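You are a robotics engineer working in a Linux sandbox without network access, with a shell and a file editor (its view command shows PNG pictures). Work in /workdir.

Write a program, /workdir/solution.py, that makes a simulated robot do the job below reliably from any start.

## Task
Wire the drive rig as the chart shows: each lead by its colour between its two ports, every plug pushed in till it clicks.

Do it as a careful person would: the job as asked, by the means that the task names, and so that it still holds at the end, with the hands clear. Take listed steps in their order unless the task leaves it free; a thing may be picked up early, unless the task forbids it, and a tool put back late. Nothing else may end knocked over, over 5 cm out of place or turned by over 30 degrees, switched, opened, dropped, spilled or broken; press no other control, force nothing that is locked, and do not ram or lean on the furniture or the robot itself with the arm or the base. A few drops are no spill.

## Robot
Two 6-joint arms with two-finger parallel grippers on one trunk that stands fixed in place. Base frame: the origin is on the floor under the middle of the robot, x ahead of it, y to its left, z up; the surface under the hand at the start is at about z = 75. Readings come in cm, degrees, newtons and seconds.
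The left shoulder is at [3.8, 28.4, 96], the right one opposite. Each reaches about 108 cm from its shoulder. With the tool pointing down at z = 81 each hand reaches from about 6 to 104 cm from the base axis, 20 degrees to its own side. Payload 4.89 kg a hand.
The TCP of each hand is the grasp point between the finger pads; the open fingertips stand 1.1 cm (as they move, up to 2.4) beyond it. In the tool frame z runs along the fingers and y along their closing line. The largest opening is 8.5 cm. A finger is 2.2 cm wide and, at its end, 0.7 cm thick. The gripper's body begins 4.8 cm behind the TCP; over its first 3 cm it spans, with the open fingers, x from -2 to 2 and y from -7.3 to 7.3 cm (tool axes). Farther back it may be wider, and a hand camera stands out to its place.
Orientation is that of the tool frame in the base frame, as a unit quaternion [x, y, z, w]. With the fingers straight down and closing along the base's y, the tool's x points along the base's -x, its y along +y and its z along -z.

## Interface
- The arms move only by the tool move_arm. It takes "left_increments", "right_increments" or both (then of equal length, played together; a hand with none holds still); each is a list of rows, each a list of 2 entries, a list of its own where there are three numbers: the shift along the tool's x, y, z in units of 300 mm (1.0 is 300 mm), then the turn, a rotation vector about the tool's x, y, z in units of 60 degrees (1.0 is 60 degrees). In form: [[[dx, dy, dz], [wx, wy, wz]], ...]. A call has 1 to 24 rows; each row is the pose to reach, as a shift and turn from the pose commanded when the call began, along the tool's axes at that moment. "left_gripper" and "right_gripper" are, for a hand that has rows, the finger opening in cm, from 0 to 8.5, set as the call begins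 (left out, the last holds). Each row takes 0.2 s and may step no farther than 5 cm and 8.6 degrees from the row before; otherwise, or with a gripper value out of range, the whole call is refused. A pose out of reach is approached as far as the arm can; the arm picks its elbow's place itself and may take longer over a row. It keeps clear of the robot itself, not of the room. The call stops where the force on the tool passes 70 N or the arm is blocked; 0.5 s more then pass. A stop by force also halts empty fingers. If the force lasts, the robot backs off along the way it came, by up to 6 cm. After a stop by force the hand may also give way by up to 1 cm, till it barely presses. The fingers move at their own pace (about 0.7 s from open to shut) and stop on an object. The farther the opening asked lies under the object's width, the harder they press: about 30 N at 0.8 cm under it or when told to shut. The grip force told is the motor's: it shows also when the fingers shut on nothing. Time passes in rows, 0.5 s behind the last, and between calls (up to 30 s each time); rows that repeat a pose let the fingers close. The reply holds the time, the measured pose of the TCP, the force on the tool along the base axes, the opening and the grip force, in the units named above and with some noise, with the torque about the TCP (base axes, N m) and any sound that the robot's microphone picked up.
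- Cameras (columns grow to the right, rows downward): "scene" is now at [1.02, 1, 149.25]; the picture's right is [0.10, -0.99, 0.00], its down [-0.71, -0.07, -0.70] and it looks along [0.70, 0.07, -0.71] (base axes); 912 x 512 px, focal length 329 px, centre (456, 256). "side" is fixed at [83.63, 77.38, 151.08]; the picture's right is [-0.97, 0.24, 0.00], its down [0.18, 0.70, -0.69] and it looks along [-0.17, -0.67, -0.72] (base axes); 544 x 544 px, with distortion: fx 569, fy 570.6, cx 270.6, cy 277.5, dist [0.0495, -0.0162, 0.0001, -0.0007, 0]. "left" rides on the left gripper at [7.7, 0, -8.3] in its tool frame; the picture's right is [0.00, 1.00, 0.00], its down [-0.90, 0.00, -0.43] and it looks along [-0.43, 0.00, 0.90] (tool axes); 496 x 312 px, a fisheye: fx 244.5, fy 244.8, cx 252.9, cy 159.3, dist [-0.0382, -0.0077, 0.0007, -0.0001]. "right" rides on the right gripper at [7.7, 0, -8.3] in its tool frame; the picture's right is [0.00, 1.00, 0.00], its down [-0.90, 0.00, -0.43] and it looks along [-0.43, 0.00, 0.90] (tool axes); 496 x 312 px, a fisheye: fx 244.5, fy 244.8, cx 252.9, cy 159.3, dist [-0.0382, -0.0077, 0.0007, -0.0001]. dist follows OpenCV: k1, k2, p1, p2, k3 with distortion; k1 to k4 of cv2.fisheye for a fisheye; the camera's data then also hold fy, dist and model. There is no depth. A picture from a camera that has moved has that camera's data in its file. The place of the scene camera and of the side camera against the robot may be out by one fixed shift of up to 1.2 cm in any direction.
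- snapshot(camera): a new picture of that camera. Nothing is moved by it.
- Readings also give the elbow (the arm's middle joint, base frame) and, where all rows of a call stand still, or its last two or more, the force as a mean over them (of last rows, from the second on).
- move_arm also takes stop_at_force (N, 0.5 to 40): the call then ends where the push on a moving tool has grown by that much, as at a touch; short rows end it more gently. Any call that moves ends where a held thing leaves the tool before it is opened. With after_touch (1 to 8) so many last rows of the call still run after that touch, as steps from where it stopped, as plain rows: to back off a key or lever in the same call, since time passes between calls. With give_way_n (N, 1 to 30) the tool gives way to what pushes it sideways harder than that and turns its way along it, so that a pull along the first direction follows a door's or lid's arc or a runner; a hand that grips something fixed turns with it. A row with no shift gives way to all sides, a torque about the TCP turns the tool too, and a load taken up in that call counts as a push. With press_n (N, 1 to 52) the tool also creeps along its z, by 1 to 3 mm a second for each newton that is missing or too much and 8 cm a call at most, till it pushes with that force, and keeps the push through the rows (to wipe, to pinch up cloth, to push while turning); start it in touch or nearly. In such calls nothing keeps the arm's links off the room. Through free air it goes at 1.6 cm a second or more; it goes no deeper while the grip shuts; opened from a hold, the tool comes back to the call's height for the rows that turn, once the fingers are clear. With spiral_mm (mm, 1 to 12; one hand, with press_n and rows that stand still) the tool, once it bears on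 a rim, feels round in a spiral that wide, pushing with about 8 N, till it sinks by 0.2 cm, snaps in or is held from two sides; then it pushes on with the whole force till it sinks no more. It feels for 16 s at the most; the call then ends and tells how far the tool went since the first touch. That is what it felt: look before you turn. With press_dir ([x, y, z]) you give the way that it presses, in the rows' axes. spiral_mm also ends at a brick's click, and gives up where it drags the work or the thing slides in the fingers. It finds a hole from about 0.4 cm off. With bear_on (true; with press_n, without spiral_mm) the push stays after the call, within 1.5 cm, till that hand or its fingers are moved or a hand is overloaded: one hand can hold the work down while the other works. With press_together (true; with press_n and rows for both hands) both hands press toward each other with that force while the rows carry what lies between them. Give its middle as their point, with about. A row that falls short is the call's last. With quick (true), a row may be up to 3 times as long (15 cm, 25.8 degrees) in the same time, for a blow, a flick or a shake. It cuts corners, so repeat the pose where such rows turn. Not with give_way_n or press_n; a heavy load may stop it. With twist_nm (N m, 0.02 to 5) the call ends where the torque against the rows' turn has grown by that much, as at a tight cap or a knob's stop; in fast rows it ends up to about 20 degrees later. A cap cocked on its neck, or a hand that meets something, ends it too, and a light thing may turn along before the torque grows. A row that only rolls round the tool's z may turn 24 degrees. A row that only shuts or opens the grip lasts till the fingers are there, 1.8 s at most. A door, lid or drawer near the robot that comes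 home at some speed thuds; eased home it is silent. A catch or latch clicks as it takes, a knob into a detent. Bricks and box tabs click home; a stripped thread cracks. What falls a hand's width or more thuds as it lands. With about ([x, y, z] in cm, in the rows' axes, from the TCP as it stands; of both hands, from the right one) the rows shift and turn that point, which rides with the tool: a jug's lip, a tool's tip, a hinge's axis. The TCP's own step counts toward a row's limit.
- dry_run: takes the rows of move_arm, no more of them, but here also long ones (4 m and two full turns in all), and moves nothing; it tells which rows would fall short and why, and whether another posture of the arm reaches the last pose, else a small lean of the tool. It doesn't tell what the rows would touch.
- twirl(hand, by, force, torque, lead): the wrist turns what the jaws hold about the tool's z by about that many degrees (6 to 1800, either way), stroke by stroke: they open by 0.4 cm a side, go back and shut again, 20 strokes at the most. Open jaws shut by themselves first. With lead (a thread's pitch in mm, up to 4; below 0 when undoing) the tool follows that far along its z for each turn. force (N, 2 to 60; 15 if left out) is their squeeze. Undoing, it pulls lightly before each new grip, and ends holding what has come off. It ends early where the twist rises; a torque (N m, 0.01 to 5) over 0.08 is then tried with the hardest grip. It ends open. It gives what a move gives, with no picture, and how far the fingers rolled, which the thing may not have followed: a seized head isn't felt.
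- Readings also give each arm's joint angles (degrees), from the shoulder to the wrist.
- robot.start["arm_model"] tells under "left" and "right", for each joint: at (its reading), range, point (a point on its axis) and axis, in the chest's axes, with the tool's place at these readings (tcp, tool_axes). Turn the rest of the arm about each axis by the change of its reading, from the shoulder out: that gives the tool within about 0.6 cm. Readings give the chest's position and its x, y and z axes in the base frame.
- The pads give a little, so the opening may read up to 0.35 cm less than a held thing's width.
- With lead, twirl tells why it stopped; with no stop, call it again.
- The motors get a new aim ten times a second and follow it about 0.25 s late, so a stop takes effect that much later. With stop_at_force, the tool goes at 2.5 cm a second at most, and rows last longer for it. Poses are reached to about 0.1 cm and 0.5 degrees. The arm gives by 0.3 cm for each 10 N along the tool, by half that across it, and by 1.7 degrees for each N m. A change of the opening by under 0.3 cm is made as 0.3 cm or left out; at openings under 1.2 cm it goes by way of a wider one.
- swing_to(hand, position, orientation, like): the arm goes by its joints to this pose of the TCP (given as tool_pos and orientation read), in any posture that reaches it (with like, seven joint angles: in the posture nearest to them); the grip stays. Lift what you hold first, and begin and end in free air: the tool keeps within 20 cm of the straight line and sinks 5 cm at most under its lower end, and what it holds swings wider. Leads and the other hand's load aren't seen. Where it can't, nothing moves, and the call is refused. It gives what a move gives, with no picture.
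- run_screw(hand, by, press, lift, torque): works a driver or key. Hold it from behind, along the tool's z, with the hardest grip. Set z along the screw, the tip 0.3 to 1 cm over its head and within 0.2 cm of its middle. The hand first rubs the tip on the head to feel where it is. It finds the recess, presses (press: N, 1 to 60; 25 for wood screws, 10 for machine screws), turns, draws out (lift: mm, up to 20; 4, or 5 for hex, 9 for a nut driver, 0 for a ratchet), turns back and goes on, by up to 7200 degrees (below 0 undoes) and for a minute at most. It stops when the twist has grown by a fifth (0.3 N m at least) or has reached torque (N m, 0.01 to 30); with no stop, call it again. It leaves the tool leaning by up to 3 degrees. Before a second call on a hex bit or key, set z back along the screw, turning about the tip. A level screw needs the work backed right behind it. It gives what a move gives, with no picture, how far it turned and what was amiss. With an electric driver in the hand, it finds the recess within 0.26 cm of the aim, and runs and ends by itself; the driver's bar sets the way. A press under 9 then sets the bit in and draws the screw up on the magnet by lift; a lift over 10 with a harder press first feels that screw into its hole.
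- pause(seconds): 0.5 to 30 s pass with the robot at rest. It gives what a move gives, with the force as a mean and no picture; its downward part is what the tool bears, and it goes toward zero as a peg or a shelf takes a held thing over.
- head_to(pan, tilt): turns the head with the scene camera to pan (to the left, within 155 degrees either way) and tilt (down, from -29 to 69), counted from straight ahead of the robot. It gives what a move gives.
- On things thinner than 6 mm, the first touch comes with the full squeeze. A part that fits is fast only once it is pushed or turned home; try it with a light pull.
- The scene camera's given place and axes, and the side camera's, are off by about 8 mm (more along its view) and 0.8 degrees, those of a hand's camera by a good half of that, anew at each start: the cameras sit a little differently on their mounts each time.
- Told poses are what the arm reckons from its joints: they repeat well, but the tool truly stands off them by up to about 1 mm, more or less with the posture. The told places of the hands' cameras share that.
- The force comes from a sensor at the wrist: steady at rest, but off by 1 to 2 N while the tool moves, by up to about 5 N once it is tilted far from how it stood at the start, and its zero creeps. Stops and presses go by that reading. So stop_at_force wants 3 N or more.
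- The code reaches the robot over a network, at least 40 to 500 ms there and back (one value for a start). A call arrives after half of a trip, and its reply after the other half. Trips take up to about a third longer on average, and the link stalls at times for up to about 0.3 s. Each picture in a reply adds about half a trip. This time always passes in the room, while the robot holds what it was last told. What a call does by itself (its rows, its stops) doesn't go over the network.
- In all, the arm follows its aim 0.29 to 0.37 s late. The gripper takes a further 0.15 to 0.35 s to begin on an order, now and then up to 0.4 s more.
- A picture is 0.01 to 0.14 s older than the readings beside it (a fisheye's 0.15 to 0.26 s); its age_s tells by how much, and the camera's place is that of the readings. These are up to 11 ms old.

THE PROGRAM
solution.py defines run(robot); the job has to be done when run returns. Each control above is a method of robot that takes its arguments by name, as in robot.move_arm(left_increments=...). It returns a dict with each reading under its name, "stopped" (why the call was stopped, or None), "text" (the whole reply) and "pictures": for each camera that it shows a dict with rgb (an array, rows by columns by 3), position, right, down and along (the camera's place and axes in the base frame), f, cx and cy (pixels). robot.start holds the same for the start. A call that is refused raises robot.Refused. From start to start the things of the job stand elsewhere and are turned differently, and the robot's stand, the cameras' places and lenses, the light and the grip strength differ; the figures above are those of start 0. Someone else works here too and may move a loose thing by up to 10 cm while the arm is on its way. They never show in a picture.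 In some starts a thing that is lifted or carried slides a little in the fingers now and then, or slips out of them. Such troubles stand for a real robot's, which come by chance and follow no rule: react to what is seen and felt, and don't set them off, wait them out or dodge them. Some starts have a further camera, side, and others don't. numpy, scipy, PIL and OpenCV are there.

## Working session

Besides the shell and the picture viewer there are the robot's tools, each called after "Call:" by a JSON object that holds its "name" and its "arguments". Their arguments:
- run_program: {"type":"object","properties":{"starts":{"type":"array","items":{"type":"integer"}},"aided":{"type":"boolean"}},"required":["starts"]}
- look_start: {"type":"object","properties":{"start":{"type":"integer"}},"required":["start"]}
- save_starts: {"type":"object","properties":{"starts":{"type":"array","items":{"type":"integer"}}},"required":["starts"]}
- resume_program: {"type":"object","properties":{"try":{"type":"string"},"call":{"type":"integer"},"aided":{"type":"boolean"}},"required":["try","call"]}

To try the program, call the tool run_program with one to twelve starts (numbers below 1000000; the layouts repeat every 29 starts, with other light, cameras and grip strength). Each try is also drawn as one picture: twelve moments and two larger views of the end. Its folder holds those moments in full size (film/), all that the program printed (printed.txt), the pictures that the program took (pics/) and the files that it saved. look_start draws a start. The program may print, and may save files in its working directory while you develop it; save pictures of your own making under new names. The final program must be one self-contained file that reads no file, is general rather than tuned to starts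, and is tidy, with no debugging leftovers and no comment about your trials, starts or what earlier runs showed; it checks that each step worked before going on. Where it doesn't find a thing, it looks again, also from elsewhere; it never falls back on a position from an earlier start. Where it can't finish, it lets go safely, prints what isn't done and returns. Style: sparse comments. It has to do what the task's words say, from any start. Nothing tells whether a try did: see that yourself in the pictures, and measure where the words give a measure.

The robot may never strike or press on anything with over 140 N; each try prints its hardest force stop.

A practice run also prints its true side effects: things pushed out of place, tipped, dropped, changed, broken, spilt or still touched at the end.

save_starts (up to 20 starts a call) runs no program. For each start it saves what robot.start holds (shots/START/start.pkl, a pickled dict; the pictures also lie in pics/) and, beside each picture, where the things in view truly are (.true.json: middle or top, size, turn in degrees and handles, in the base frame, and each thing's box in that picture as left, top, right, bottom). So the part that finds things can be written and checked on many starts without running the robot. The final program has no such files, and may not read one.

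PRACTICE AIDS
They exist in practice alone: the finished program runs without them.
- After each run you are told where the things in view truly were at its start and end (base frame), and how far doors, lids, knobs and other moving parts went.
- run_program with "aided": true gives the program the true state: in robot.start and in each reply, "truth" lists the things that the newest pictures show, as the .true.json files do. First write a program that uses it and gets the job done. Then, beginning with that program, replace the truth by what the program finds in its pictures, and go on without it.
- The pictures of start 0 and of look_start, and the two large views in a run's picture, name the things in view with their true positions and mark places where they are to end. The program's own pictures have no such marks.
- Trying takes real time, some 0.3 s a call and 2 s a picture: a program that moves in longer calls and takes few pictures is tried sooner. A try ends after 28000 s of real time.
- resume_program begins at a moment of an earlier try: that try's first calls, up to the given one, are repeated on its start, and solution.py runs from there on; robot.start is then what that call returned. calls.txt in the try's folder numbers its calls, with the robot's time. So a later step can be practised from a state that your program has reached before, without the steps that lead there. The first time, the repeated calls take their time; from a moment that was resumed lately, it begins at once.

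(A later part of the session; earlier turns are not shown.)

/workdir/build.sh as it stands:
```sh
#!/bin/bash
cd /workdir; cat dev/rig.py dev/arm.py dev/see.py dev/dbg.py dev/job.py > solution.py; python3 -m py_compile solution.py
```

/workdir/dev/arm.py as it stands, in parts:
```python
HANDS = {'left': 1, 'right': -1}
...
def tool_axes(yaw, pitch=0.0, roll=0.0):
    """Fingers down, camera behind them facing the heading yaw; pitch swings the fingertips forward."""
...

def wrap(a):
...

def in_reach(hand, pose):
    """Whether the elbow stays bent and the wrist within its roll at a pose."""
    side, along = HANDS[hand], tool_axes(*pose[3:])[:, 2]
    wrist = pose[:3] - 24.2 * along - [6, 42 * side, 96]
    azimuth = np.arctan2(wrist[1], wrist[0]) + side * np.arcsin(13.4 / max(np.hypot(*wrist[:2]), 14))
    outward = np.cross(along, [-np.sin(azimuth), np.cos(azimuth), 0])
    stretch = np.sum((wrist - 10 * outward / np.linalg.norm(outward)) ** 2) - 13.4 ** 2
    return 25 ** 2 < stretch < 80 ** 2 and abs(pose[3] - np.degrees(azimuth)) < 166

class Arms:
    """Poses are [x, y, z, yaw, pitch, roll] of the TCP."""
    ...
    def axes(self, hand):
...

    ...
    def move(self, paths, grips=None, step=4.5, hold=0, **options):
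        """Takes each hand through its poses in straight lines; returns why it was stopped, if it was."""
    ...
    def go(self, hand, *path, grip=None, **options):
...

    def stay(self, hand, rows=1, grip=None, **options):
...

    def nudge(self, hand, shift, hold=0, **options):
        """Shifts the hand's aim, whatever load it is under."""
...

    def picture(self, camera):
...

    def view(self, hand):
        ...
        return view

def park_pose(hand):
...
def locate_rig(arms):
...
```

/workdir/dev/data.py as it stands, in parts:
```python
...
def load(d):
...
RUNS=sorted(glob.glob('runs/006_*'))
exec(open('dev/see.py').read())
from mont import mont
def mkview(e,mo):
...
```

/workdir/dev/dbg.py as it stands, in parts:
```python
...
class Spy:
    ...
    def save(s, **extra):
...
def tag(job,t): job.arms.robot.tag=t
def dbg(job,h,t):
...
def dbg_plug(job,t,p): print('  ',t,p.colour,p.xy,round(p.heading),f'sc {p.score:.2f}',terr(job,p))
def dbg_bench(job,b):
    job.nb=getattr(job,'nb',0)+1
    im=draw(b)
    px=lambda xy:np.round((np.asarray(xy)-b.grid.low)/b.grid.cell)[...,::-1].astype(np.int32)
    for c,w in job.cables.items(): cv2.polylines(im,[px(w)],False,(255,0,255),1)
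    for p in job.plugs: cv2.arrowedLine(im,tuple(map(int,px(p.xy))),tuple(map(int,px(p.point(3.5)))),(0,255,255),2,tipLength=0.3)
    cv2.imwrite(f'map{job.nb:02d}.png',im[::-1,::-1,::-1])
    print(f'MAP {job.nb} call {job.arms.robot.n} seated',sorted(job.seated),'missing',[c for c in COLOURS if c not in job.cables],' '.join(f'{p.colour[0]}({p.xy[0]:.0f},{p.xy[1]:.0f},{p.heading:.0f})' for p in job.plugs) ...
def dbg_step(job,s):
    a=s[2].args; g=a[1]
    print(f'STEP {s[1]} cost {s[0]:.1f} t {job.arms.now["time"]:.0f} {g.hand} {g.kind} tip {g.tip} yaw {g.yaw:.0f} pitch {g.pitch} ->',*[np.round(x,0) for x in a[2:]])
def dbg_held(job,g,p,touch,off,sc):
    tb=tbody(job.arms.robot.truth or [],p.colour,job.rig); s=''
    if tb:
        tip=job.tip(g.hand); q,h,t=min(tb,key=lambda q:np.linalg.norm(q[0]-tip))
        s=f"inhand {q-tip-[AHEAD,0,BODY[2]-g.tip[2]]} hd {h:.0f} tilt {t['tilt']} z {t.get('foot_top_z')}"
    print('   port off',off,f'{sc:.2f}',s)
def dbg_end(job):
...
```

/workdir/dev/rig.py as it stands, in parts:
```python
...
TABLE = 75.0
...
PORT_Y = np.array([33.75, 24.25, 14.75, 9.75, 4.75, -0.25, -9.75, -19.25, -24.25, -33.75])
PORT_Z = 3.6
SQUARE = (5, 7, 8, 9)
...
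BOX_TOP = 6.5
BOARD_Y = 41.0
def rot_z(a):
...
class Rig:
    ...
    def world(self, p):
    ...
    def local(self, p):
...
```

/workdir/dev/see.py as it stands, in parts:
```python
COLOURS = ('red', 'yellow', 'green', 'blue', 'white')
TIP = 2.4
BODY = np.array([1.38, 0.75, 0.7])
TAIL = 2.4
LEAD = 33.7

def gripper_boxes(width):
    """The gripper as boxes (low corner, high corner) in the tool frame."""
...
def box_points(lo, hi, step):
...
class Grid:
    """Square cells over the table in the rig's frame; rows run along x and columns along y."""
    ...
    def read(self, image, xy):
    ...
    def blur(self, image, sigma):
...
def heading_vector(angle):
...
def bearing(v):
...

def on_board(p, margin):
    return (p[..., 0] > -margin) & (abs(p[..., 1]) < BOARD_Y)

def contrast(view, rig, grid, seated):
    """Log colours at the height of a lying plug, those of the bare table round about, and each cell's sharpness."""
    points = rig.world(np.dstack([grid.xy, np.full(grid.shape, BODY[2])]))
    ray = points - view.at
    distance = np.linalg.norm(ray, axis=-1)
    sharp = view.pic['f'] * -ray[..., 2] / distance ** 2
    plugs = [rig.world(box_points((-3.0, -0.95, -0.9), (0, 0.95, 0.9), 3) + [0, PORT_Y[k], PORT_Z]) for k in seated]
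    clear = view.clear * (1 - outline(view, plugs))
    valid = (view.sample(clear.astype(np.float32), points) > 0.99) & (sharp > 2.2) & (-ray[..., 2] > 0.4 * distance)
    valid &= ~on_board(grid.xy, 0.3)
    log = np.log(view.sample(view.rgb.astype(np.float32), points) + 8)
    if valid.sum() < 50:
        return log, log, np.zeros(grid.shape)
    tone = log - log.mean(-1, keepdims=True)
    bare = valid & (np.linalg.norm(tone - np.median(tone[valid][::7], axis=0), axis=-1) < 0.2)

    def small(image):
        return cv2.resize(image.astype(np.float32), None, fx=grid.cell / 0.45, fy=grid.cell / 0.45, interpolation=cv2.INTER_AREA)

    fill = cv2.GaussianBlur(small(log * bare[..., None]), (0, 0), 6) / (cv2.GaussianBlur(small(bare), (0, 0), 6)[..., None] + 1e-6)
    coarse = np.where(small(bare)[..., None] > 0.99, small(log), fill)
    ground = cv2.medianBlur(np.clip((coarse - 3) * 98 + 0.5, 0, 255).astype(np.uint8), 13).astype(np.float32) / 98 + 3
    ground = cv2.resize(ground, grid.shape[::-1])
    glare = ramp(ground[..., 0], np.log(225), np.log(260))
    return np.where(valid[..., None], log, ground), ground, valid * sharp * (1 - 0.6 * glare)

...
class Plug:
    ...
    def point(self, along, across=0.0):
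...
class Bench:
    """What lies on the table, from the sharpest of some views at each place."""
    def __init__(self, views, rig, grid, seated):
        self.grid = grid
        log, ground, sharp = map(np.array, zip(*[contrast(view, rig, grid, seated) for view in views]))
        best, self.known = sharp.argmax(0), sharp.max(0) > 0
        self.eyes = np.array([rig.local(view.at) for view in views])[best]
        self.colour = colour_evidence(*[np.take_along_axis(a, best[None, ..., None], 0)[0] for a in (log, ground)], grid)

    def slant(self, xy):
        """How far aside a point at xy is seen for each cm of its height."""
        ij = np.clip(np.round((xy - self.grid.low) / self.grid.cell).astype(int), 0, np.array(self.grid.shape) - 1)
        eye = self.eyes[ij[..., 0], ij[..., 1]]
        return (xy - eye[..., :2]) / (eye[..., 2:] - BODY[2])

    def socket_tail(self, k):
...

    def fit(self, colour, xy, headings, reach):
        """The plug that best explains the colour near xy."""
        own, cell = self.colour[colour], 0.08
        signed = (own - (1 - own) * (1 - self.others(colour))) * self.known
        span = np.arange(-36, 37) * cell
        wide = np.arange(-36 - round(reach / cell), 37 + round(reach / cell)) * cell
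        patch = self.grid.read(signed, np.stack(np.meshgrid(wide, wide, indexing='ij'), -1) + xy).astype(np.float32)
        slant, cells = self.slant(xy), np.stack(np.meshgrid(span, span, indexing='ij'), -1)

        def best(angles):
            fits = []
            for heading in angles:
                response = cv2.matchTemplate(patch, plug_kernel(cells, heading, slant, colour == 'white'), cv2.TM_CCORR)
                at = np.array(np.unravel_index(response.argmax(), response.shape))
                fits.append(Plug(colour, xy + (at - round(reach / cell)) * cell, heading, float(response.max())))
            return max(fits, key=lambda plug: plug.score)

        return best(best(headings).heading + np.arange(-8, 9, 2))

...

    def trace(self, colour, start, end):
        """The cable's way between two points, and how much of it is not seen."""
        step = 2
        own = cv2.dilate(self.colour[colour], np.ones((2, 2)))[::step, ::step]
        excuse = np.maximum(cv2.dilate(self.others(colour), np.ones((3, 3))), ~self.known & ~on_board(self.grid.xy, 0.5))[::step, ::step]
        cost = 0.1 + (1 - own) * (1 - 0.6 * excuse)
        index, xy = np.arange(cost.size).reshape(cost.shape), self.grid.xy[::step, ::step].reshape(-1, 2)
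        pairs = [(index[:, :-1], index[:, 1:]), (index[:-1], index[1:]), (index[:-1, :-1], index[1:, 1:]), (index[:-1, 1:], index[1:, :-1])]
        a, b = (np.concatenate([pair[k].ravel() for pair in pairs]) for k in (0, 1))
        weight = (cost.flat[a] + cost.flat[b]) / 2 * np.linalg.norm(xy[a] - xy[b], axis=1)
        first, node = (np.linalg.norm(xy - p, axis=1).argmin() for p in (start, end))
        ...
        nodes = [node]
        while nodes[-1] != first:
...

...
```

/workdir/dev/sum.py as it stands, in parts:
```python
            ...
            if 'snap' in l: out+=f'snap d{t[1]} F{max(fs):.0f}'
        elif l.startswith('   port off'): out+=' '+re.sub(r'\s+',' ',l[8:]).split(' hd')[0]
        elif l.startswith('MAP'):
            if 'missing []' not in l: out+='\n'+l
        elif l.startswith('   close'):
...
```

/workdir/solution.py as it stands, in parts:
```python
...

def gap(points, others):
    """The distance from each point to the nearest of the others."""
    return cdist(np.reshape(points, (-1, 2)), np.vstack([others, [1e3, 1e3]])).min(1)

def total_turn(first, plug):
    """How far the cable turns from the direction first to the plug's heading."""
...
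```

View /workdir/v/a.png

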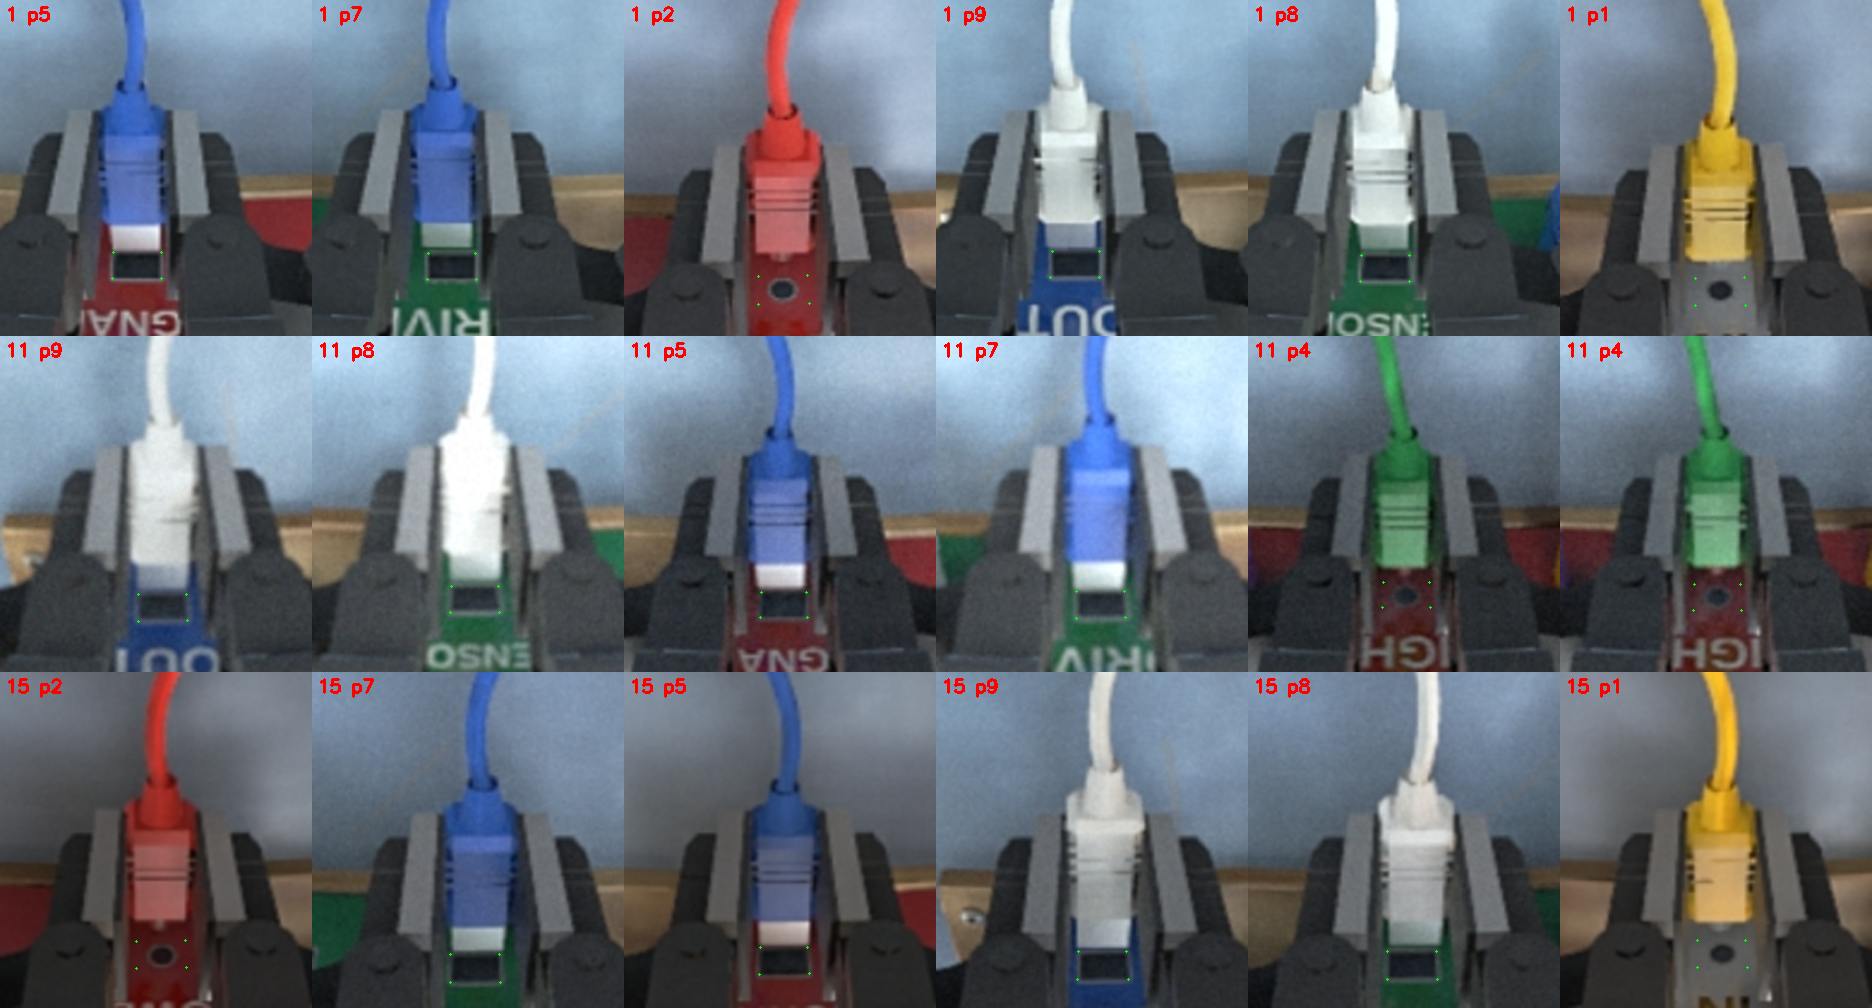

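```bash
cd /workdir && python3 - <<'E'
s=open('dev/see.py').read()
s=s.replace("def contrast(view, rig, grid, seated):","def contrast(view, rig, grid, seated, height):")
s=s.replace('"""Log colours at the height of a lying plug, those of the bare table round about, and each cell\'s sharpness."""','"""Log colours at a height over the table, those of the bare table round about, and each cell\'s sharpness."""')
s=s.replace("np.full(grid.shape, BODY[2])]))\n    ray","np.full(grid.shape, height)]))\n    ray")
s=s.replace("    valid &= ~on_board(grid.xy, 0.3)\n","    valid &= ~on_board(rig.local(points + ray * (height - BODY[2]) / -ray[..., 2:]), 0.3)\n")
s=s.replace("""    def __init__(self, views, rig, grid, seated):
        self.grid = grid
""","""    def __init__(self, views, rig, grid, seated=(), height=BODY[2]):
        self.grid, self.height = grid, height
""").replace("contrast(view, rig, grid, seated) for view","contrast(view, rig, grid, seated, height) for view").replace("(eye[..., 2:] - BODY[2])","(eye[..., 2:] - self.height)")
s=s.replace("    def fit(self, colour, xy, headings, reach):","    def fit(self, colour, xy, headings, reach, fine=(-8, -6, -4, -2, 0, 2, 4, 6, 8)):").replace("heading + np.arange(-8, 9, 2))","heading + np.array(fine))")
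s=s[:s.index("    def trace(self")]+'''    def tracer(self, colour, start):
        """A function that gives the cable's way from start to a point, or to as far as it is seen, and its unseen length."""
        own = cv2.dilate(self.colour[colour], np.ones((2, 2)))[::2, ::2]
        excuse = np.maximum(cv2.dilate(self.others(colour), np.ones((3, 3))), ~self.known & ~on_board(self.grid.xy, 0.5))[::2, ::2]
        cost = 0.1 + (1 - own) * (1 - 0.6 * excuse)
        index, xy = np.arange(cost.size).reshape(cost.shape), self.grid.xy[::2, ::2].reshape(-1, 2)
        pairs = [(index[:, :-1], index[:, 1:]), (index[:-1], index[1:]), (index[:-1, :-1], index[1:, 1:]), (index[:-1, 1:], index[1:, :-1])]
        a, b = (np.concatenate([pair[k].ravel() for pair in pairs]) for k in (0, 1))
        weight = (cost.flat[a] + cost.flat[b]) / 2 * np.linalg.norm(xy[a] - xy[b], axis=1)
        first = gap(xy, start).argmin()
        spent, before = dijkstra(csr_matrix((weight, (a, b)), (cost.size, cost.size)), False, first, True)

        def trace(end=None):
            nodes = [(spent * (spent < 6.5) * (own.ravel() > 0.8)).argmax() if end is None else gap(xy, end).argmin()]
            while nodes[-1] != first:
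                nodes.append(before[nodes[-1]])
            path = xy[nodes[::-1]]
            path = ndimage.gaussian_filter1d(path + 0.5 * self.slant(path), 1.5, axis=0, mode='nearest')
            length = np.r_[0, np.cumsum(np.linalg.norm(np.diff(path, axis=0), axis=1))]
            marks = np.arange(0, length[-1] + STRIDE, STRIDE)
            unseen = np.mean((1 - own.flat[nodes]) * (1 - excuse.flat[nodes])) * length[-1]
            return np.stack([np.interp(marks, length, path[:, k]) for k in (0, 1)], -1), unseen

        return trace

    def leaves(self, colour, k):
        """Whether a cable of the colour leaves port k."""
        return self.grid.read(self.colour[colour], self.socket_tail(k) + box_points((-1.6, -1), (0, 1), 0.15)).mean() > 0.06

    def lead(self, colour, ports):
        """A lead's cable and its loose plugs, given the ports that it is in; None where it isn't made out."""
        if len(ports) == 2:
            return self.tracer(colour, self.socket_tail(ports[0]))(self.socket_tail(ports[1]))[0], []
        plugs = [plug for plug in self.plugs(colour) if plug.score > 0.4][:4]
        if not plugs and not ports:
            return None
        first = None if ports else plugs.pop(0)
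        trace = self.tracer(colour, self.socket_tail(ports[0]) if ports else first.xy)
        merit, last = 0.38, None
        for plug in plugs:
            way, unseen = trace(plug.xy)
            misfit = abs(len(way) * STRIDE + TAIL * len(ports) - LEAD)
            doubt = 0.04 * np.clip(misfit - 1.5, 0, 6) + 0.03 * max(unseen - 2, 0)
            if len(way) > 12 and plug.score - doubt > merit:
                merit, last, cable = plug.score - doubt, plug, way
        if last is None:
            cable, unseen = trace()
            if not 24 < len(cable) < 80 or unseen > 4:
                return None
        ends = []
        for end, way in ((last, cable), (first, cable[::-1]))[:2 - len(ports)]:
            heading = bearing(way[-1] - way[-7])
            plug = self.fit(colour, end.xy, heading + np.arange(-45, 46, 15), 0.8) if end else Plug(colour, way[-1], heading, 0)
            plug.cable = way
            ends.append(plug)
        return cable, ends
'''
s=s.replace("LEAD = 33.7","LEAD = 33.7\nSTRIDE = 0.5")
s=s.replace("def on_board(",'''def gap(points, others):
    """The distance from each point to the nearest of the others."""
    return cdist(np.reshape(points, (-1, 2)), np.vstack([others, [1e3, 1e3]])).min(1)

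def on_board(''',1)
open('dev/see.py','w').write(s)
E
cat > dev/job.py <<'E'

WIRING = {'red': (0, 2), 'yellow': (1, 3), 'green': (4, 6), 'blue': (5, 7), 'white': (8, 9)}
OPENING = {'side': 2.8, 'ends': 4.0, 'cable': 1.8}
AHEAD = 0.25
CARRY = 5.5
STATIONS = ((-12, 26, 22.6, 0), (-39, 26, 22.6, 0), (-24, 36, 20, 70), (-16, 18, 18, -50))
PROBES = ((0, 0), (0, 0.15), (0, -0.15), (0.13, 0), (-0.13, 0))
Grip = namedtuple('Grip', 'hand kind tip yaw pitch cost')

class Setback(Exception):
    """A step didn't work, and the bench needs a new look."""

def total_turn(plug):
    """How far the cable turns between leaving its port and the loose plug's heading."""
    chords = np.diff(plug.cable[4:-3:4], axis=0)
    return wrap(np.diff([180, *bearing(chords), plug.heading])).sum()

def by_rig(xy):
    return on_board(xy, 7) | on_board(xy * [1, 0.95], 4)

def in_bow(xy, colour):
    """Whether points lie where a finished lead of the colour does."""
    left, right = PORT_Y[list(WIRING[colour])]
    return (xy[..., 0] > -17) & (xy[..., 1] < left + 4) & (xy[..., 1] > right - 4)

def trailing(plug, goals):
    """Where a loose lead's far plug ends up as this one goes to each goal, and how much the cable is bunched on the way."""
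    far = np.tile(plug.cable[0], (len(goals), 1))
    least = start = min(np.linalg.norm(plug.cable[0] - plug.xy) - 3, 22)
    for here in np.linspace(plug.xy, goals, 16):
        span = np.linalg.norm(far - here, axis=1) + 1e-6
        far, least = here + (far - here) * np.minimum((LEAD - 1.5) / span, 1)[:, None], np.minimum(least, span)
    return far, start - least

class Job:
    def __init__(self, robot):
        self.arms = Arms(robot)
        self.rig = None
        self.seated = set()
        self.setbacks = Counter()
        self.on_edge = set()
        self.cables, self.plugs = {}, []
        self.grid = Grid((-51, -56), (10, 58), 0.15)
        self.hull = {kind: np.vstack([box_points(lo, hi, 0.9) for lo, hi in gripper_boxes(width)]) - [0, 0, TIP]
                     for kind, width in OPENING.items()}

    def pose(self, tip, yaw, pitch, roll=0):
        """The TCP's pose that puts the fingertips at a point of the rig's frame."""
        yaw += self.rig.yaw
        return np.array([*(self.rig.world(tip) - TIP * tool_axes(yaw, pitch, roll)[:, 2]), yaw, pitch, roll])

    def hover(self, grip, height):
        return self.pose(grip.tip + [0, 0, height], grip.yaw, grip.pitch)

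    def tip(self, hand):
        return self.rig.local(self.arms.pose(hand)[:3] + TIP * self.arms.axes(hand)[:, 2])

    def possible(self, hand, kind, tip, yaw, pitch, roll=0, margin=0.5):
        if not all(in_reach(hand, self.pose(np.add(tip, [0, 0, z]), yaw, pitch, roll), margin) for z in (0, CARRY)):
            return False
        x, y, z = (self.hull[kind] @ tool_axes(yaw, pitch, roll).T + tip).T
        x += margin
        hit = (abs(y) < BOARD_Y + margin) & ((x > 0) & (z < BOX_TOP + 0.5) | (x > 1.5) & (z < 9.5)) | (x > 9) & (abs(y) < 45)
        for k in self.seated:
            hit |= (x > -3.9) & (abs(y - PORT_Y[k]) < 0.9 + margin) & (z < PORT_Z + 1.0)
        return not hit.any()

    def ports(self, colour):
        return [k for k in WIRING[colour] if k in self.seated]

    def survey(self):
        """Finds the cables and the loose plugs, looking from further places while any is missing."""
        views = []
        for x, y, z, yaw in STATIONS:
            self.arms.move({hand: [self.pose([x, y * side, z], yaw * side, 0)] for hand, side in HANDS.items()},
                           dict.fromkeys(HANDS, OPENING['side']), hold=2)
            tag(self, 'survey')  # dbg
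            views += [self.arms.view(hand) for hand in HANDS]
            bench = Bench(views, self.rig, self.grid, self.seated)
            leads = {colour: bench.lead(colour, self.ports(colour)) for colour in COLOURS}
            if all(lead and all(plug.score for plug in lead[1]) for lead in leads.values()):
                break
        self.cables = {colour: lead[0] for colour, lead in leads.items() if lead}
        self.plugs = [plug for lead in leads.values() if lead for plug in lead[1]]
        dbg_bench(self, bench)  # dbg
        return [k for colour in COLOURS for k in self.ports(colour) if not bench.leaves(colour, k)]

    def foreign_cables(self, colour):
        return np.vstack([np.zeros((0, 2))] + [cable for other, cable in self.cables.items() if other != colour])

    def awkwardness(self, xy, colour, bows):
        """How hard a plug would be to take at each point, with the leads named in bows in place."""
        under = np.any([in_bow(xy, other) for other in bows if other != colour] + [xy[:, 0] > 99], 0)
        return 6 * by_rig(xy) + 2 * under + 0.5 * np.maximum(3.5 - gap(xy, self.foreign_cables(colour)), 0)

    def crowding(self, plug, kind):
        """0 where the fingers have room beside a plug, 1 where a cable lies under them, None where they can't go."""
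        turn = rot_z(plug.heading)[:2, :2]
        along, across = abs((np.vstack([self.foreign_cables(plug.colour), plug.cable[:-16]]) - plug.xy) @ turn).T
        bodies = np.vstack([[1e3, 1e3]] + [other.point(*box_points((-2.0, -0.6), (2.2, 0.6), 0.6).T)
                                          for other in self.plugs if other.cable is not plug.cable])
        size = {'side': (1.7, 2.9), 'ends': (3.3, 1.4)}[kind]
        if not plug.score or ((along < 1.7) & (across < 0.55)).any() or (abs((bodies - plug.xy) @ turn) < size).all(1).any():
            return None
        return int(((along < size[0] + 0.4) & (across < size[1])).any())

    def grip(self, hand, plug, kind, yaw, pitch, margin=0.5):
        crowding = self.crowding(plug, kind)
        if crowding is None:
            return None
        if kind == 'side':
            tips = [[*plug.point(-AHEAD), 1.1 * np.sin(np.radians(pitch)) + (0.45 if crowding else 0.12)]]
        else:
            tips = [[*(plug.xy - back * heading_vector(yaw)), 0.85] for back in (0.2, 0.45, 0.7, 0.85, 1.0)]
            margin = min(margin + 0.1, 0.3)
        cost = 1.2 * crowding + 2 * (kind == 'ends') + 0.02 * pitch - 0.004 * HANDS[hand] * plug.xy[1]
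        return next((Grip(hand, kind, np.array(tip), yaw, pitch, cost) for tip in tips
                     if self.possible(hand, kind, tip, yaw, pitch, margin=margin)), None)

    def insertions(self, plug):
        """Ways to take a plug straight to a port, so that its lead ends as a plain bow."""
        colour = plug.colour
        for port in set(WIRING[colour]) - self.seated:
            side = 1 if port == max(WIRING[colour]) else -1
            far, bunched = trailing(plug, np.array([[-3, PORT_Y[port]]]))
            trail = side * wrap(180 - bearing(far[0] - [0, PORT_Y[port]]))
            finished = [other for other in COLOURS if self.ports(other)]
            covered = sum(in_bow(other.xy, colour) or by_rig(other.xy) for other in self.plugs if other.colour != colour)
            for yaw in plug.heading + np.array([-360, 0, 360]):
                if self.ports(colour):
                    cost = 12 * (abs(total_turn(plug) - yaw - 180 * side) > 180)
                else:
                    cost = (abs(yaw + 90 * side) / 90 + abs(trail - 50) / 40 + 0.3 * bunched[0] + 6 * min(covered, 2)
                            + self.awkwardness(far, colour, finished)[0] - 0.04 * self.cables[colour][:, 0].max())
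                for hand, pitch in product(HANDS, (8, 15, 22)):
                    seat = self.pose([-BODY[0], PORT_Y[port], PORT_Z], 0, pitch)
                    grip = in_reach(hand, seat) and abs(yaw) < 200 and self.grip(hand, plug, 'side', yaw, pitch)
                    if grip:
                        yield cost + grip.cost, partial(self.connect, plug, grip, port)

    def free_spots(self, plug, source, back=0):
        """Open places for the point of a lead that lies back cm behind a plug, with their costs, the best first."""
        colour, done, anchor = plug.colour, self.ports(plug.colour), plug.cable[0]
        spots = box_points((-39, -44), (-11, 44), 2)
        cost = 0.6 * np.maximum(5 - gap(spots, np.vstack([self.foreign_cables(colour), plug.cable[:-30]])), 0)
        if done:
            ideal = anchor + 24 * heading_vector(230 if done[0] == min(WIRING[colour]) else 130)
            cost[gap(spots, anchor) > LEAD - TAIL - back - 3] = np.inf
        else:
            ideal = [-21, source[1] + np.clip(PORT_Y[list(WIRING[colour])].mean() - plug.cable[:, 1].mean(), -15, 15)]
            cost += 1.5 * (spots[:, 0] > -18)
        if back:
            cost += 0.4 * np.maximum(back + 8 - gap(spots, plug.xy), 0) + 0.2 * np.maximum(spots[:, 0] + 18 + back * (not done), 0)
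        elif not done:
            far, bunched = trailing(plug, spots)
            cost += 0.3 * bunched + 0.3 * self.awkwardness(far, colour, COLOURS)
        cost += 0.06 * gap(spots, ideal)
        return [(spots[k], cost[k]) for k in np.argsort(cost)[:90:3] if np.isfinite(cost[k])]

    def placing(self, plug, grip, spots, heading):
        """The first of the spots that a grip can go to, the turn on the way there, and the cost."""
        done = self.ports(plug.colour)
        for spot, cost in spots:
            if grip.kind == 'cable':
                wanted = 0.5 * wrap(bearing(spot - plug.cable[0]) - heading)
            elif done:
                wanted = (80 if done[0] == min(WIRING[plug.colour]) else -80) - total_turn(plug)
            else:
                wanted = wrap(bearing(spot - plug.cable[0]) - heading)
            for turn in wanted * np.array([1, 0.75, 0.5, 0.25]):
                if self.possible(grip.hand, grip.kind, [*spot, grip.tip[2]], grip.yaw + turn, grip.pitch):
                    return spot, turn, abs(wanted - turn) / 40 + abs(grip.yaw) / 400 + 0.4 * cost

    def shifts(self, plug):
        """Ways to lay a plug in the open, where it can be taken well."""
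        spots = self.free_spots(plug, plug.xy)
        ways = [('side', 0, 8), ('side', 180, 8), ('side', 0, 22), ('side', 180, 22), ('ends', 90, 25), ('ends', -90, 25)]
        for hand, (kind, offset, pitch) in product(HANDS, ways):
            grip = self.grip(hand, plug, kind, wrap(plug.heading + offset), pitch)
            place = grip and self.placing(plug, grip, spots, plug.heading)
            if place:
                yield grip.cost + place[2], partial(self.shift, plug, grip, *place[:2])

    def drags(self, plug):
        """Ways to pull a plug free by its cable."""
        others = np.vstack([self.foreign_cables(plug.colour), plug.cable[:1]])
        for n in range(9, min(len(plug.cable) - 18, 44), 3):
            xy, heading = plug.cable[-n], bearing(plug.cable[2 - n] - plug.cable[-2 - n])
            own = np.vstack([plug.cable[:-n - 8], plug.cable[len(plug.cable) - n + 8:]])
            room = min(gap(xy, np.vstack([others, own]))[0], gap(xy, [other.xy for other in self.plugs])[0] - 1.5)
            spots = self.free_spots(plug, xy, n * STRIDE) if room > 1.1 else []
            for hand, offset, pitch in product(HANDS, (0, 180), (0, 15)):
                grip = Grip(hand, 'cable', np.array([*xy, 1.1 * np.sin(np.radians(pitch))]), wrap(heading + offset), pitch, 0)
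                place = spots and self.possible(*grip[:5]) and self.placing(plug, grip, spots, heading)
                if place:
                    yield 1.2 * max(3 - room, 0) + 0.1 * pitch + place[2], partial(self.shift, plug, grip, *place[:2])

    def rolls(self, plug):
        """Ways to tip a plug that lies in the open on to its next side."""
        if plug.xy[0] < -9 and self.crowding(plug, 'side') is not None:
            for hand, offset, roll in product(HANDS, (0, 180), (58, -58)):
                grip = Grip(hand, 'side', np.array([*plug.xy, 0.75]), wrap(plug.heading + offset), 0, 0)
                lean = -tool_axes(grip.yaw, 0, roll)[:2, 2]
                room = gap(plug.xy + np.outer([4, 7, 10], lean), [other.xy for other in self.plugs if other is not plug] or [[1e3, 1e3]])
                if room.min() > 3.5 and self.possible(*grip[:5]) and self.possible(*grip[:5], roll):
                    yield lean[0] + 1 + abs(grip.yaw) / 400, partial(self.roll, plug, grip, roll)

    def next_step(self):
        """The cheapest step: a begun lead is finished first, then the rig's front is cleared, then a new lead is begun."""
        best = (np.inf, None, None)
        for plug in self.plugs:
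            colour = plug.colour
            if self.ports(colour):
                ways = [(0, self.insertions), (2, self.shifts), (8, self.drags)]
            elif by_rig(plug.xy):
                ways = [(4, self.insertions), (5, self.shifts), (10, self.drags)]
            elif any(in_bow(plug.xy, other) for other in COLOURS if other != colour):
                ways = [(7, self.insertions), (10, self.shifts), (13, self.drags)]
            else:
                ways = [(8, self.insertions), (14, self.shifts), (18, self.drags)]
            if any(name == colour and np.hypot(x - plug.xy[0], y - plug.xy[1]) < 5 for name, x, y in self.on_edge):
                ways = [(-2, self.rolls)] + [(base + 6, way) for base, way in ways]
            for base, way in ways:
                name = (colour, way.__name__)
                base += 2.5 * self.setbacks[name]
                if base < best[0]:
                    best = min([best] + [(base + cost, name, action) for cost, action in way(plug)], key=lambda step: step[0])
        return best

    def look_closely(self, plug, grip):
        """Goes over what is to be taken and returns the grip that suits it as it lies now."""
        turned = grip._replace(yaw=grip.yaw - 80 * np.sign(grip.yaw or 1))
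        for path in ([self.hover(grip, CARRY)], [self.hover(grip, 10), self.hover(turned, 10)]):
            self.arms.go(grip.hand, *path, hold=2)
            tag(self, 'close')  # dbg
            bench = Bench([self.arms.view(grip.hand)], self.rig, Grid(grip.tip[:2] - 7, grip.tip[:2] + 7, 0.08), self.seated)
            if grip.kind == 'cable':
                offsets = np.arange(-1.5, 1.51, 0.05)
                line = grip.tip[:2] + np.outer(offsets, heading_vector(grip.yaw + 90))
                seen = bench.grid.read(bench.grid.blur(bench.colour[plug.colour], 0.15), line - 0.5 * bench.slant(line))
                if seen.max() > 0.4:
                    return grip._replace(tip=np.r_[line[(seen - 0.1 * abs(offsets)).argmax()], grip.tip[2]])
                break
            seen = bench.fit(plug.colour, plug.xy, plug.heading + np.arange(-30, 31, 15), 1.5)
            dbg_plug(self, 'close', seen)  # dbg
            if seen.score > 0.45:
                seen.cable = plug.cable
                if len(path) > 1:
                    self.arms.go(grip.hand, path[0])
                fitted = self.grip(grip.hand, seen, grip.kind, grip.yaw + wrap(seen.heading - plug.heading), grip.pitch, 0.1)
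                if not fitted:
                    raise Setback('there is no room to take it')
                return fitted
        raise Setback('it is no longer there')

    def take(self, plug, grip, least_height=0):
        """Takes a plug or its cable; returns the grip as it came out."""
        arms, hand = self.arms, grip.hand
        paths = {other: [park_pose(other)] for other in HANDS if other != hand}
        arms.move({**paths, hand: [self.hover(grip, 13)]}, {hand: OPENING[grip.kind]})
        grip = self.look_closely(plug, grip)
        grip.tip[2] = max(grip.tip[2], least_height)
        arms.go(hand, self.hover(grip, CARRY), self.hover(grip, 1.6))
        if np.linalg.norm(self.tip(hand) - grip.tip - [0, 0, 1.6]) > 0.5:
            raise Setback('the hand did not get there')
        arms.go(hand, self.hover(grip, -0.1 * (grip.kind == 'cable')), step=0.15, stop_at_force=3.5)
        dbg(self, hand, 'down')  # dbg
        if self.tip(hand)[2] > grip.tip[2] + 0.6:
            raise Setback('the fingers landed on something')
        least, most = {'side': (1.25, 1.65), 'ends': (2.3, 3.4), 'cable': (0.1, 0.5)}[grip.kind]
        arms.stay(hand, grip=0)
        dbg(self, hand, 'shut')  # dbg
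        if grip.kind == 'side' and most < arms.width(hand) < 2.4:
            arms.stay(hand, grip=OPENING['side'])
            arms.go(hand, self.pose([*grip.tip[:2], 0.6 + 1.1 * np.sin(np.radians(grip.pitch))], grip.yaw, grip.pitch))
            arms.stay(hand, grip=0)
            dbg(self, hand, 'shut again')  # dbg
        if not least < arms.width(hand) < most:
            raise Setback('the grip missed')
        return grip._replace(tip=self.tip(hand))

    def carry(self, grip, lift, *path):
        """Lifts what the hand holds, draws it away from the rig and takes it along a path."""
        width = self.arms.width(grip.hand)
        away = self.pose([min(grip.tip[0], -8), grip.tip[1], grip.tip[2] + lift], grip.yaw, grip.pitch)
        stopped = self.arms.go(grip.hand, self.hover(grip, lift), away, *path, step=2.0, hold=2)
        dbg(self, grip.hand, 'carried')  # dbg
        if stopped or self.arms.width(grip.hand) < 0.6 * width - 0.05:
            raise Setback('it slipped or caught on the way')

    def lay_down(self, grip, spot, yaw):
        self.arms.go(grip.hand, self.pose([*spot, grip.tip[2] + 0.8], yaw, grip.pitch), step=1.5)
        self.arms.go(grip.hand, self.pose([*spot, grip.tip[2] + 0.05], yaw, grip.pitch), step=0.2, stop_at_force=4)

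    def let_go(self, hand):
        """Opens the fingers a little and lifts the hand clear."""
        arms = self.arms
        if arms.now[hand + '_finger_force'] > 5:
            arms.stay(hand, grip=min(arms.width(hand) + 1.2, 8.5))
        pose = arms.pose(hand)
        if pose[2] < TABLE + 15:
            arms.go(hand, [*pose[:2], TABLE + 16, *pose[3:]])

    def shift(self, plug, grip, spot, turn):
        grip = self.take(plug, grip)
        lift, yaw = {'side': 3.0, 'ends': 1.2, 'cable': 1.2}[grip.kind], grip.yaw + turn
        self.note_edge(plug, grip, spot, 1.43)
        self.carry(grip, lift, self.pose([*spot, grip.tip[2] + lift], yaw, grip.pitch))
        self.lay_down(grip, spot, yaw)

    def note_edge(self, plug, grip, spot, limit):
        """Notes a flat plug that lies on its edge: it is a little narrower that way."""
        on_edge = grip.kind == 'side' and WIRING[plug.colour][0] in SQUARE and self.arms.width(grip.hand) < limit
        self.on_edge = {mark for mark in self.on_edge if mark[0] != plug.colour} | ({(plug.colour, *spot)} if on_edge else set())
        return on_edge

    def roll(self, plug, grip, roll):
        grip = self.take(plug, grip, grip.tip[2])
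        self.note_edge(plug, grip, plug.xy, 0)
        arms, hand, yaw = self.arms, grip.hand, grip.yaw
        arms.go(hand, self.hover(grip, 2), self.pose(grip.tip + [0, 0, 2], yaw, 0, roll), self.pose(grip.tip + [0, 0, 1.2], yaw, 0, roll))
        arms.go(hand, self.pose(grip.tip, yaw, 0, roll), step=0.15, stop_at_force=3.5)
        dbg(self, hand, 'rolled')  # dbg
        tip, lean = self.tip(hand) + [0, 0, 0.3], -tool_axes(yaw, 0, roll)[:, 2]
        arms.go(hand, self.pose(tip, yaw, 0, roll), grip=arms.width(hand) + 0.7, hold=4)
        arms.go(hand, self.pose(tip + lean * [2.5, 2.5, 1], yaw, 0, roll), step=0.5)
        arms.go(hand, self.pose(tip + 10 * lean, yaw, 0, roll), self.pose(tip + [0, 0, 14], yaw, 0))

    def connect(self, plug, grip, port):
        grip = self.take(plug, grip)
        if self.note_edge(plug, grip, plug.xy, 1.43):
            raise Setback('its plug lies on edge')
        seat = np.array([-BODY[0] - AHEAD, PORT_Y[port], PORT_Z + grip.tip[2] - BODY[2]])
        before = seat - [1.65 if port in SQUARE else 1.3, 0, 0]
        self.carry(grip, CARRY, self.pose([-8, PORT_Y[port], grip.tip[2] + CARRY], 0, grip.pitch),
                   self.pose(before - [0.8, 0, 0], 0, grip.pitch))
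        tag(self, f'standoff {port}'); self.arms.view(grip.hand); dbg_held(self, grip, plug)  # dbg
        most = 28 + 6 * min(self.setbacks[plug.colour, 'insertions'], 2)
        for dy, dz in PROBES:
            self.arms.go(grip.hand, self.pose(before + [0, dy, dz], 0, grip.pitch))
            dbg(self, grip.hand, f'probe {dy} {dz}')  # dbg
            if self.push(grip.hand, seat, most):
                self.seated.add(port)
                return
            self.arms.nudge(grip.hand, (before[0] - self.tip(grip.hand)[0] - 0.9) * self.rig.axes[:, 0])
        done = self.ports(plug.colour)
        spot = [-19, np.mean([PORT_Y[port]] + [PORT_Y[k] for k in done])]
        yaw = np.sign(PORT_Y[port] - PORT_Y[list(WIRING[plug.colour])].mean()) * 60
        self.note_edge(plug, grip, spot, 1.46)
        self.arms.go(grip.hand, self.pose([-8, PORT_Y[port], seat[2] + 1.5], 0, grip.pitch),
                     self.pose([*spot, seat[2]], yaw, grip.pitch), step=2)
        self.lay_down(grip, spot, yaw)
        raise Setback('it did not go home')

    def push(self, hand, seat, most):
        """Pushes the held plug on by steps till it clicks, and then firmly home; gives up at the force most."""
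        arms, way = self.arms, self.rig.axes[:, 0]
        rest, sounds, force = arms.force(hand), len(arms.heard), 0
        for _ in range(18):
            arms.nudge(hand, (0.4 if force < 3 else 0.25) * way, hold=1)
            force, beyond = (rest - arms.force(hand)) @ way, self.tip(hand)[0] - seat[0]
            print(f'      d {beyond:.2f} F {force:.1f}', arms.force(hand) - rest, self.tip(hand)[1:] - seat[1:], arms.width(hand), arms.heard[sounds:])  # dbg
            if any(word in str(arms.heard[sounds:]) for word in ('snap', 'click')):
                arms.nudge(hand, np.clip(22 - force, 1, 15) * 0.033 * way, hold=1)
                print(f'      firm {self.tip(hand)[0] - seat[0]:.2f}', arms.force(hand) - rest)  # dbg
                arms.nudge(hand, -0.028 * ((rest - arms.force(hand)) @ way) * way)
                print(f'      eased {self.tip(hand)[0] - seat[0]:.2f}', arms.force(hand) - rest)  # dbg
                return True
            if force > most or beyond > 0.7 or arms.now['stopped'] or arms.width(hand) < 1:
                break
        return False

    def inspect(self, ports):
        """Looks closely at the plugs in some ports; forgets those that are out, and returns those that stand proud."""
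        proud = []
        for hand, y in (('left', 28), ('left', 10), ('right', -6), ('right', -27)):
            near = [k for k in ports if abs(PORT_Y[k] - y) < 9 and (hand == 'right' or PORT_Y[k] > 2)]
            if near:
                self.arms.move({each: [self.pose([-5, y, 12], 0, 5) if each == hand else park_pose(each)] for each in HANDS}, hold=2)
                tag(self, 'inspect')  # dbg
                bench = Bench([self.arms.view(hand)], self.rig, Grid((-14, y - 14), (1, y + 14), 0.08), height=PORT_Z)
            for k in near:
                colour = next(colour for colour in COLOURS if k in WIRING[colour])
                seen = bench.fit(colour, np.array([-BODY[0] - 0.4, PORT_Y[k]]), [0], 0.8, [0])
                dbg_plug(self, f'inspect {k}', seen)  # dbg
        return proud

    def work(self):
        self.rig = locate_rig(self.arms)
        for _ in range(45):
            doubtful = self.survey()
            if doubtful:
                print('DOUBT', doubtful)  # dbg
            if len(self.seated) == len(PORT_Y):
                self.inspect(self.seated)
                break
            cost, name, action = self.next_step()
            if action is None:
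                break
            dbg_step(self, (cost, name, action))  # dbg
            self.setbacks[name] += 0.3 * (name[1] != 'insertions')
            try:
                action()
            except Setback as reason:
                print(f'{name[0]} lead: {reason}')
                self.setbacks[name] += 1
            self.let_go(action.args[1].hand)

def run(robot):
    robot = Spy(robot)  # dbg
    job = Job(robot)
    try:
        job.work()
        job.arms.move({hand: [park_pose(hand)] for hand in HANDS})
        tag(job, 'end'); job.arms.picture('scene'); dbg_end(job)  # dbg
    finally:
        robot.save(rig=(*job.rig.origin, job.rig.yaw), mount=job.arms.mount)  # dbg
E
python3 - <<'E'
s=open('/workdir/dev/arm.py').read()
s=s.replace("def in_reach(hand, pose):","def in_reach(hand, pose, margin=0.5):").replace("stretch < 80 ** 2 and abs(pose[3] - np.degrees(azimuth)) < 166","stretch < (81 - 2 * margin) ** 2 and abs(pose[3] - np.degrees(azimuth)) < 174 - 20 * margin")
open('/workdir/dev/arm.py','w').write(s)
s=open('/workdir/dev/dbg.py').read()
s=s.replace("def dbg_held(job,g,p,touch,off,sc):","def dbg_held(job,g,p):").replace("print('   port off',off,f'{sc:.2f}',s)","print('   held',s)")
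s=s.replace("for p in job.plugs))\n","for p in job.plugs), 'HIDDEN' if any(not p.score for p in job.plugs) else '')\n")
open('/workdir/dev/dbg.py','w').write(s)
s=open('/workdir/dev/sum.py').read()
s=s.replace("l.startswith('   port off')","l.startswith('   held')").replace("out+=' '+re.sub(r'\\s+',' ',l[8:]).split(' hd')[0]","out+=re.sub(r'\\s+',' ',l[14:]).split(' hd')[0]+('' if 'tilt 90' in l or 'tilt 89' in l else l[l.find(' tilt'):][:9])").replace("if 'missing []' not in l:","if 'missing []' not in l or 'HIDDEN' in l:").replace("{m[2]}","{m[2][:3]}")
open('/workdir/dev/sum.py','w').write(s)
E
./build.sh; python3 dev/t10.py | grep -v '^   '
cat > dev/replay.py <<'E'
exec(open('dev/data.py').read())
import re,time
def state(d,n):
    """Job as it stood at MAP n of run d"""
    L,rig,mo=load(d)
    line=[l for l in open(d+'/printed.txt') if l.startswith(f'MAP {n} ')][0]
    call=int(line.split()[3]); seated=set(eval(re.search(r'seated (\[.*?\])',line)[1]))
    i=max(k for k,e in enumerate(L) if e[3]['call']<=call); k=i
    while L[k-1][0]=='survey' and L[k][3]['call']-L[k-1][3]['call']<=3: k-=1
    class R: start={'time':0}; n=0; truth=L[i][3]['truth']
    j=Job(R()); j.rig=rig; j.seated=seated
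    views=[mkview(e,mo) for e in L[k:i+1]]
    b=Bench(views,rig,j.grid,seated)
    leads={c:b.lead(c,j.ports(c)) for c in COLOURS}
    j.cables={c:l[0] for c,l in leads.items() if l}; j.plugs=[p for l in leads.values() if l for p in l[1]]
    return j,b,views
if __name__=='__main__':
    for a in sys.argv[1:]:
        d,n=a.split(':'); j,b,v=state('runs/'+d,n); t=time.time(); s=j.next_step()
        print(a,round(time.time()-t,1),[(p.colour[0],p.xy.round(),round(p.heading),round(p.score,2),len(p.cable)/2) for p in j.plugs],[k for c in COLOURS for k in j.ports(c) if not b.leaves(c,k)])
        if s[2]: dbg_step(j,s)
E
python3 dev/replay.py 007_start14:1 007_start14:9 007_start14:10 007_start11:10 007_start15:8
```

```text
_start1 0.1 STEP ('blue', 'shifts') cost 7.7 t 0 right ends tip [ -5.97 -36.38   0.85] yaw 5 pitch 25 -> [-19. -30.] -28.0
start10 0.1 STEP ('green', 'shifts') cost 5.4 t 0 left side tip [-6.38 12.34  0.27] yaw -72 pitch 8 -> [-27.  -4.] -32.0
start11 0.1 STEP ('red', 'insertions') cost 8.1 t 0 left side tip [-14.25   3.63   0.27] yaw -72 pitch 8 -> 2
start12 0.1 STEP ('blue', 'shifts') cost 6.7 t 0 right side tip [-6.95 -7.28  0.6 ] yaw -86 pitch 8 -> [-19.  10.] 15.0
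start14 0.1 STEP ('blue', 'insertions') cost 9.2 t 0 right side tip [-19.69 -30.56   0.27] yaw -82 pitch 8 -> 7
start15 0.1 STEP ('red', 'shifts') cost 7.6 t 0 left ends tip [-5.98 13.62  0.85] yaw -9 pitch 25 -> [-27.   6.] -25.0
_start2 0.1 STEP ('blue', 'shifts') cost 7.6 t 0 left ends tip [-2.45  1.45  0.85] yaw -4 pitch 25 -> [-25.  10.] 34.0
start24 0.1 STEP ('red', 'shifts') cost 7.6 t 0 left ends tip [-4.24  2.44  0.85] yaw 15 pitch 25 -> [-21.  10.] -29.0
start26 0.0 STEP ('blue', 'shifts') cost 5.5 t 0 right side tip [-6.72 -0.74  0.27] yaw -84 pitch 8 -> [-21.  12.] 8.0
_start3 0.1 STEP ('white', 'shifts') cost 5.4 t 0 right side tip [-6.3  -9.08  0.27] yaw 90 pitch 8 -> [-21. -14.] 30.0
_start8 0.1 STEP ('red', 'shifts') cost 7.5 t 0 left ends tip [-2.83  3.98  0.85] yaw 4 pitch 25 -> [-21.  10.] -21.0
_start9 0.1 STEP ('white', 'shifts') cost 7.5 t 0 right ends tip [ -1.85 -14.48   0.85] yaw -12 pitch 25 -> [-21. -12.] 33.0
007_start14:1 0.1 [('r', array([-10.,  43.]), 92, 0.83, 34.5), ('r', array([-10.,  10.]), -90, 0.86, 34.5), ('y', array([-35., -26.]), -90, 0.82, 33.5), ('y', array([-35.,   7.]), 88, 0.83, 33.5), ('g', array([-14.,  49.]), 100, 0.86, 34.5), ('g', array([-7., 17.]), -78, 0.86, 34.5), ('b', array([-23.,   1.]), 97, 0.76, 32.5), ('b', array([-20., -31.]), -81, 0.83, 32.5), ('w', array([-19., -24.]), -92, 0.77, 33.5), ('w', array([-16.,   9.]), 85, 0.8, 33.5)] []
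STEP ('blue', 'insertions') cost 9.2 t 0 right side tip [-19.69 -30.48   0.27] yaw -81 pitch 8 -> 7
007_start14:9 0.0 [('g', array([-7., 17.]), -78, 0.7, 34.0), ('g', array([-14.,  49.]), 103, 0.87, 34.0)] [3, 5]
STEP ('green', 'drags') cost 13.5 t 0 left cable tip [-11.5   32.14   0.  ] yaw -76 pitch 0 -> [-35.  18.] -24.0
007_start14:10 0.0 [('g', array([-4.,  9.]), 68, 0.65, 12.0)] [5]
007_start11:10 0.1 [('g', array([-11.,  19.]), 97, 0.72, 30.5)] [5]
STEP ('green', 'drags') cost 8.6 t 0 left cable tip [-9.43 11.68  0.  ] yaw -76 pitch 0 -> [-19.   4.] 20.0
007_start15:8 0.1 [('y', array([-16., -45.]), -75, 0.74, 34.5), ('y', array([-23., -13.]), 99, 0.78, 34.5), ('g', array([-11.,   3.]), -75, 0.85, 34.5), ('g', array([-20.,  34.]), 105, 0.86, 34.5), ('b', array([-1.,  3.]), 85, 0.56, 32.5), ('b', array([-14., -26.]), -121, 0.85, 32.5), ('w', array([-12., -21.]), -135, 0.83, 32.5), ('w', array([-16.,   7.]), 113, 0.83, 32.5)] []
STEP ('blue', 'shifts') cost 7.7 t 0 left ends tip [-1.67  2.71  0.85] yaw -5 pitch 25 -> [-25.  12.] 20.0
```

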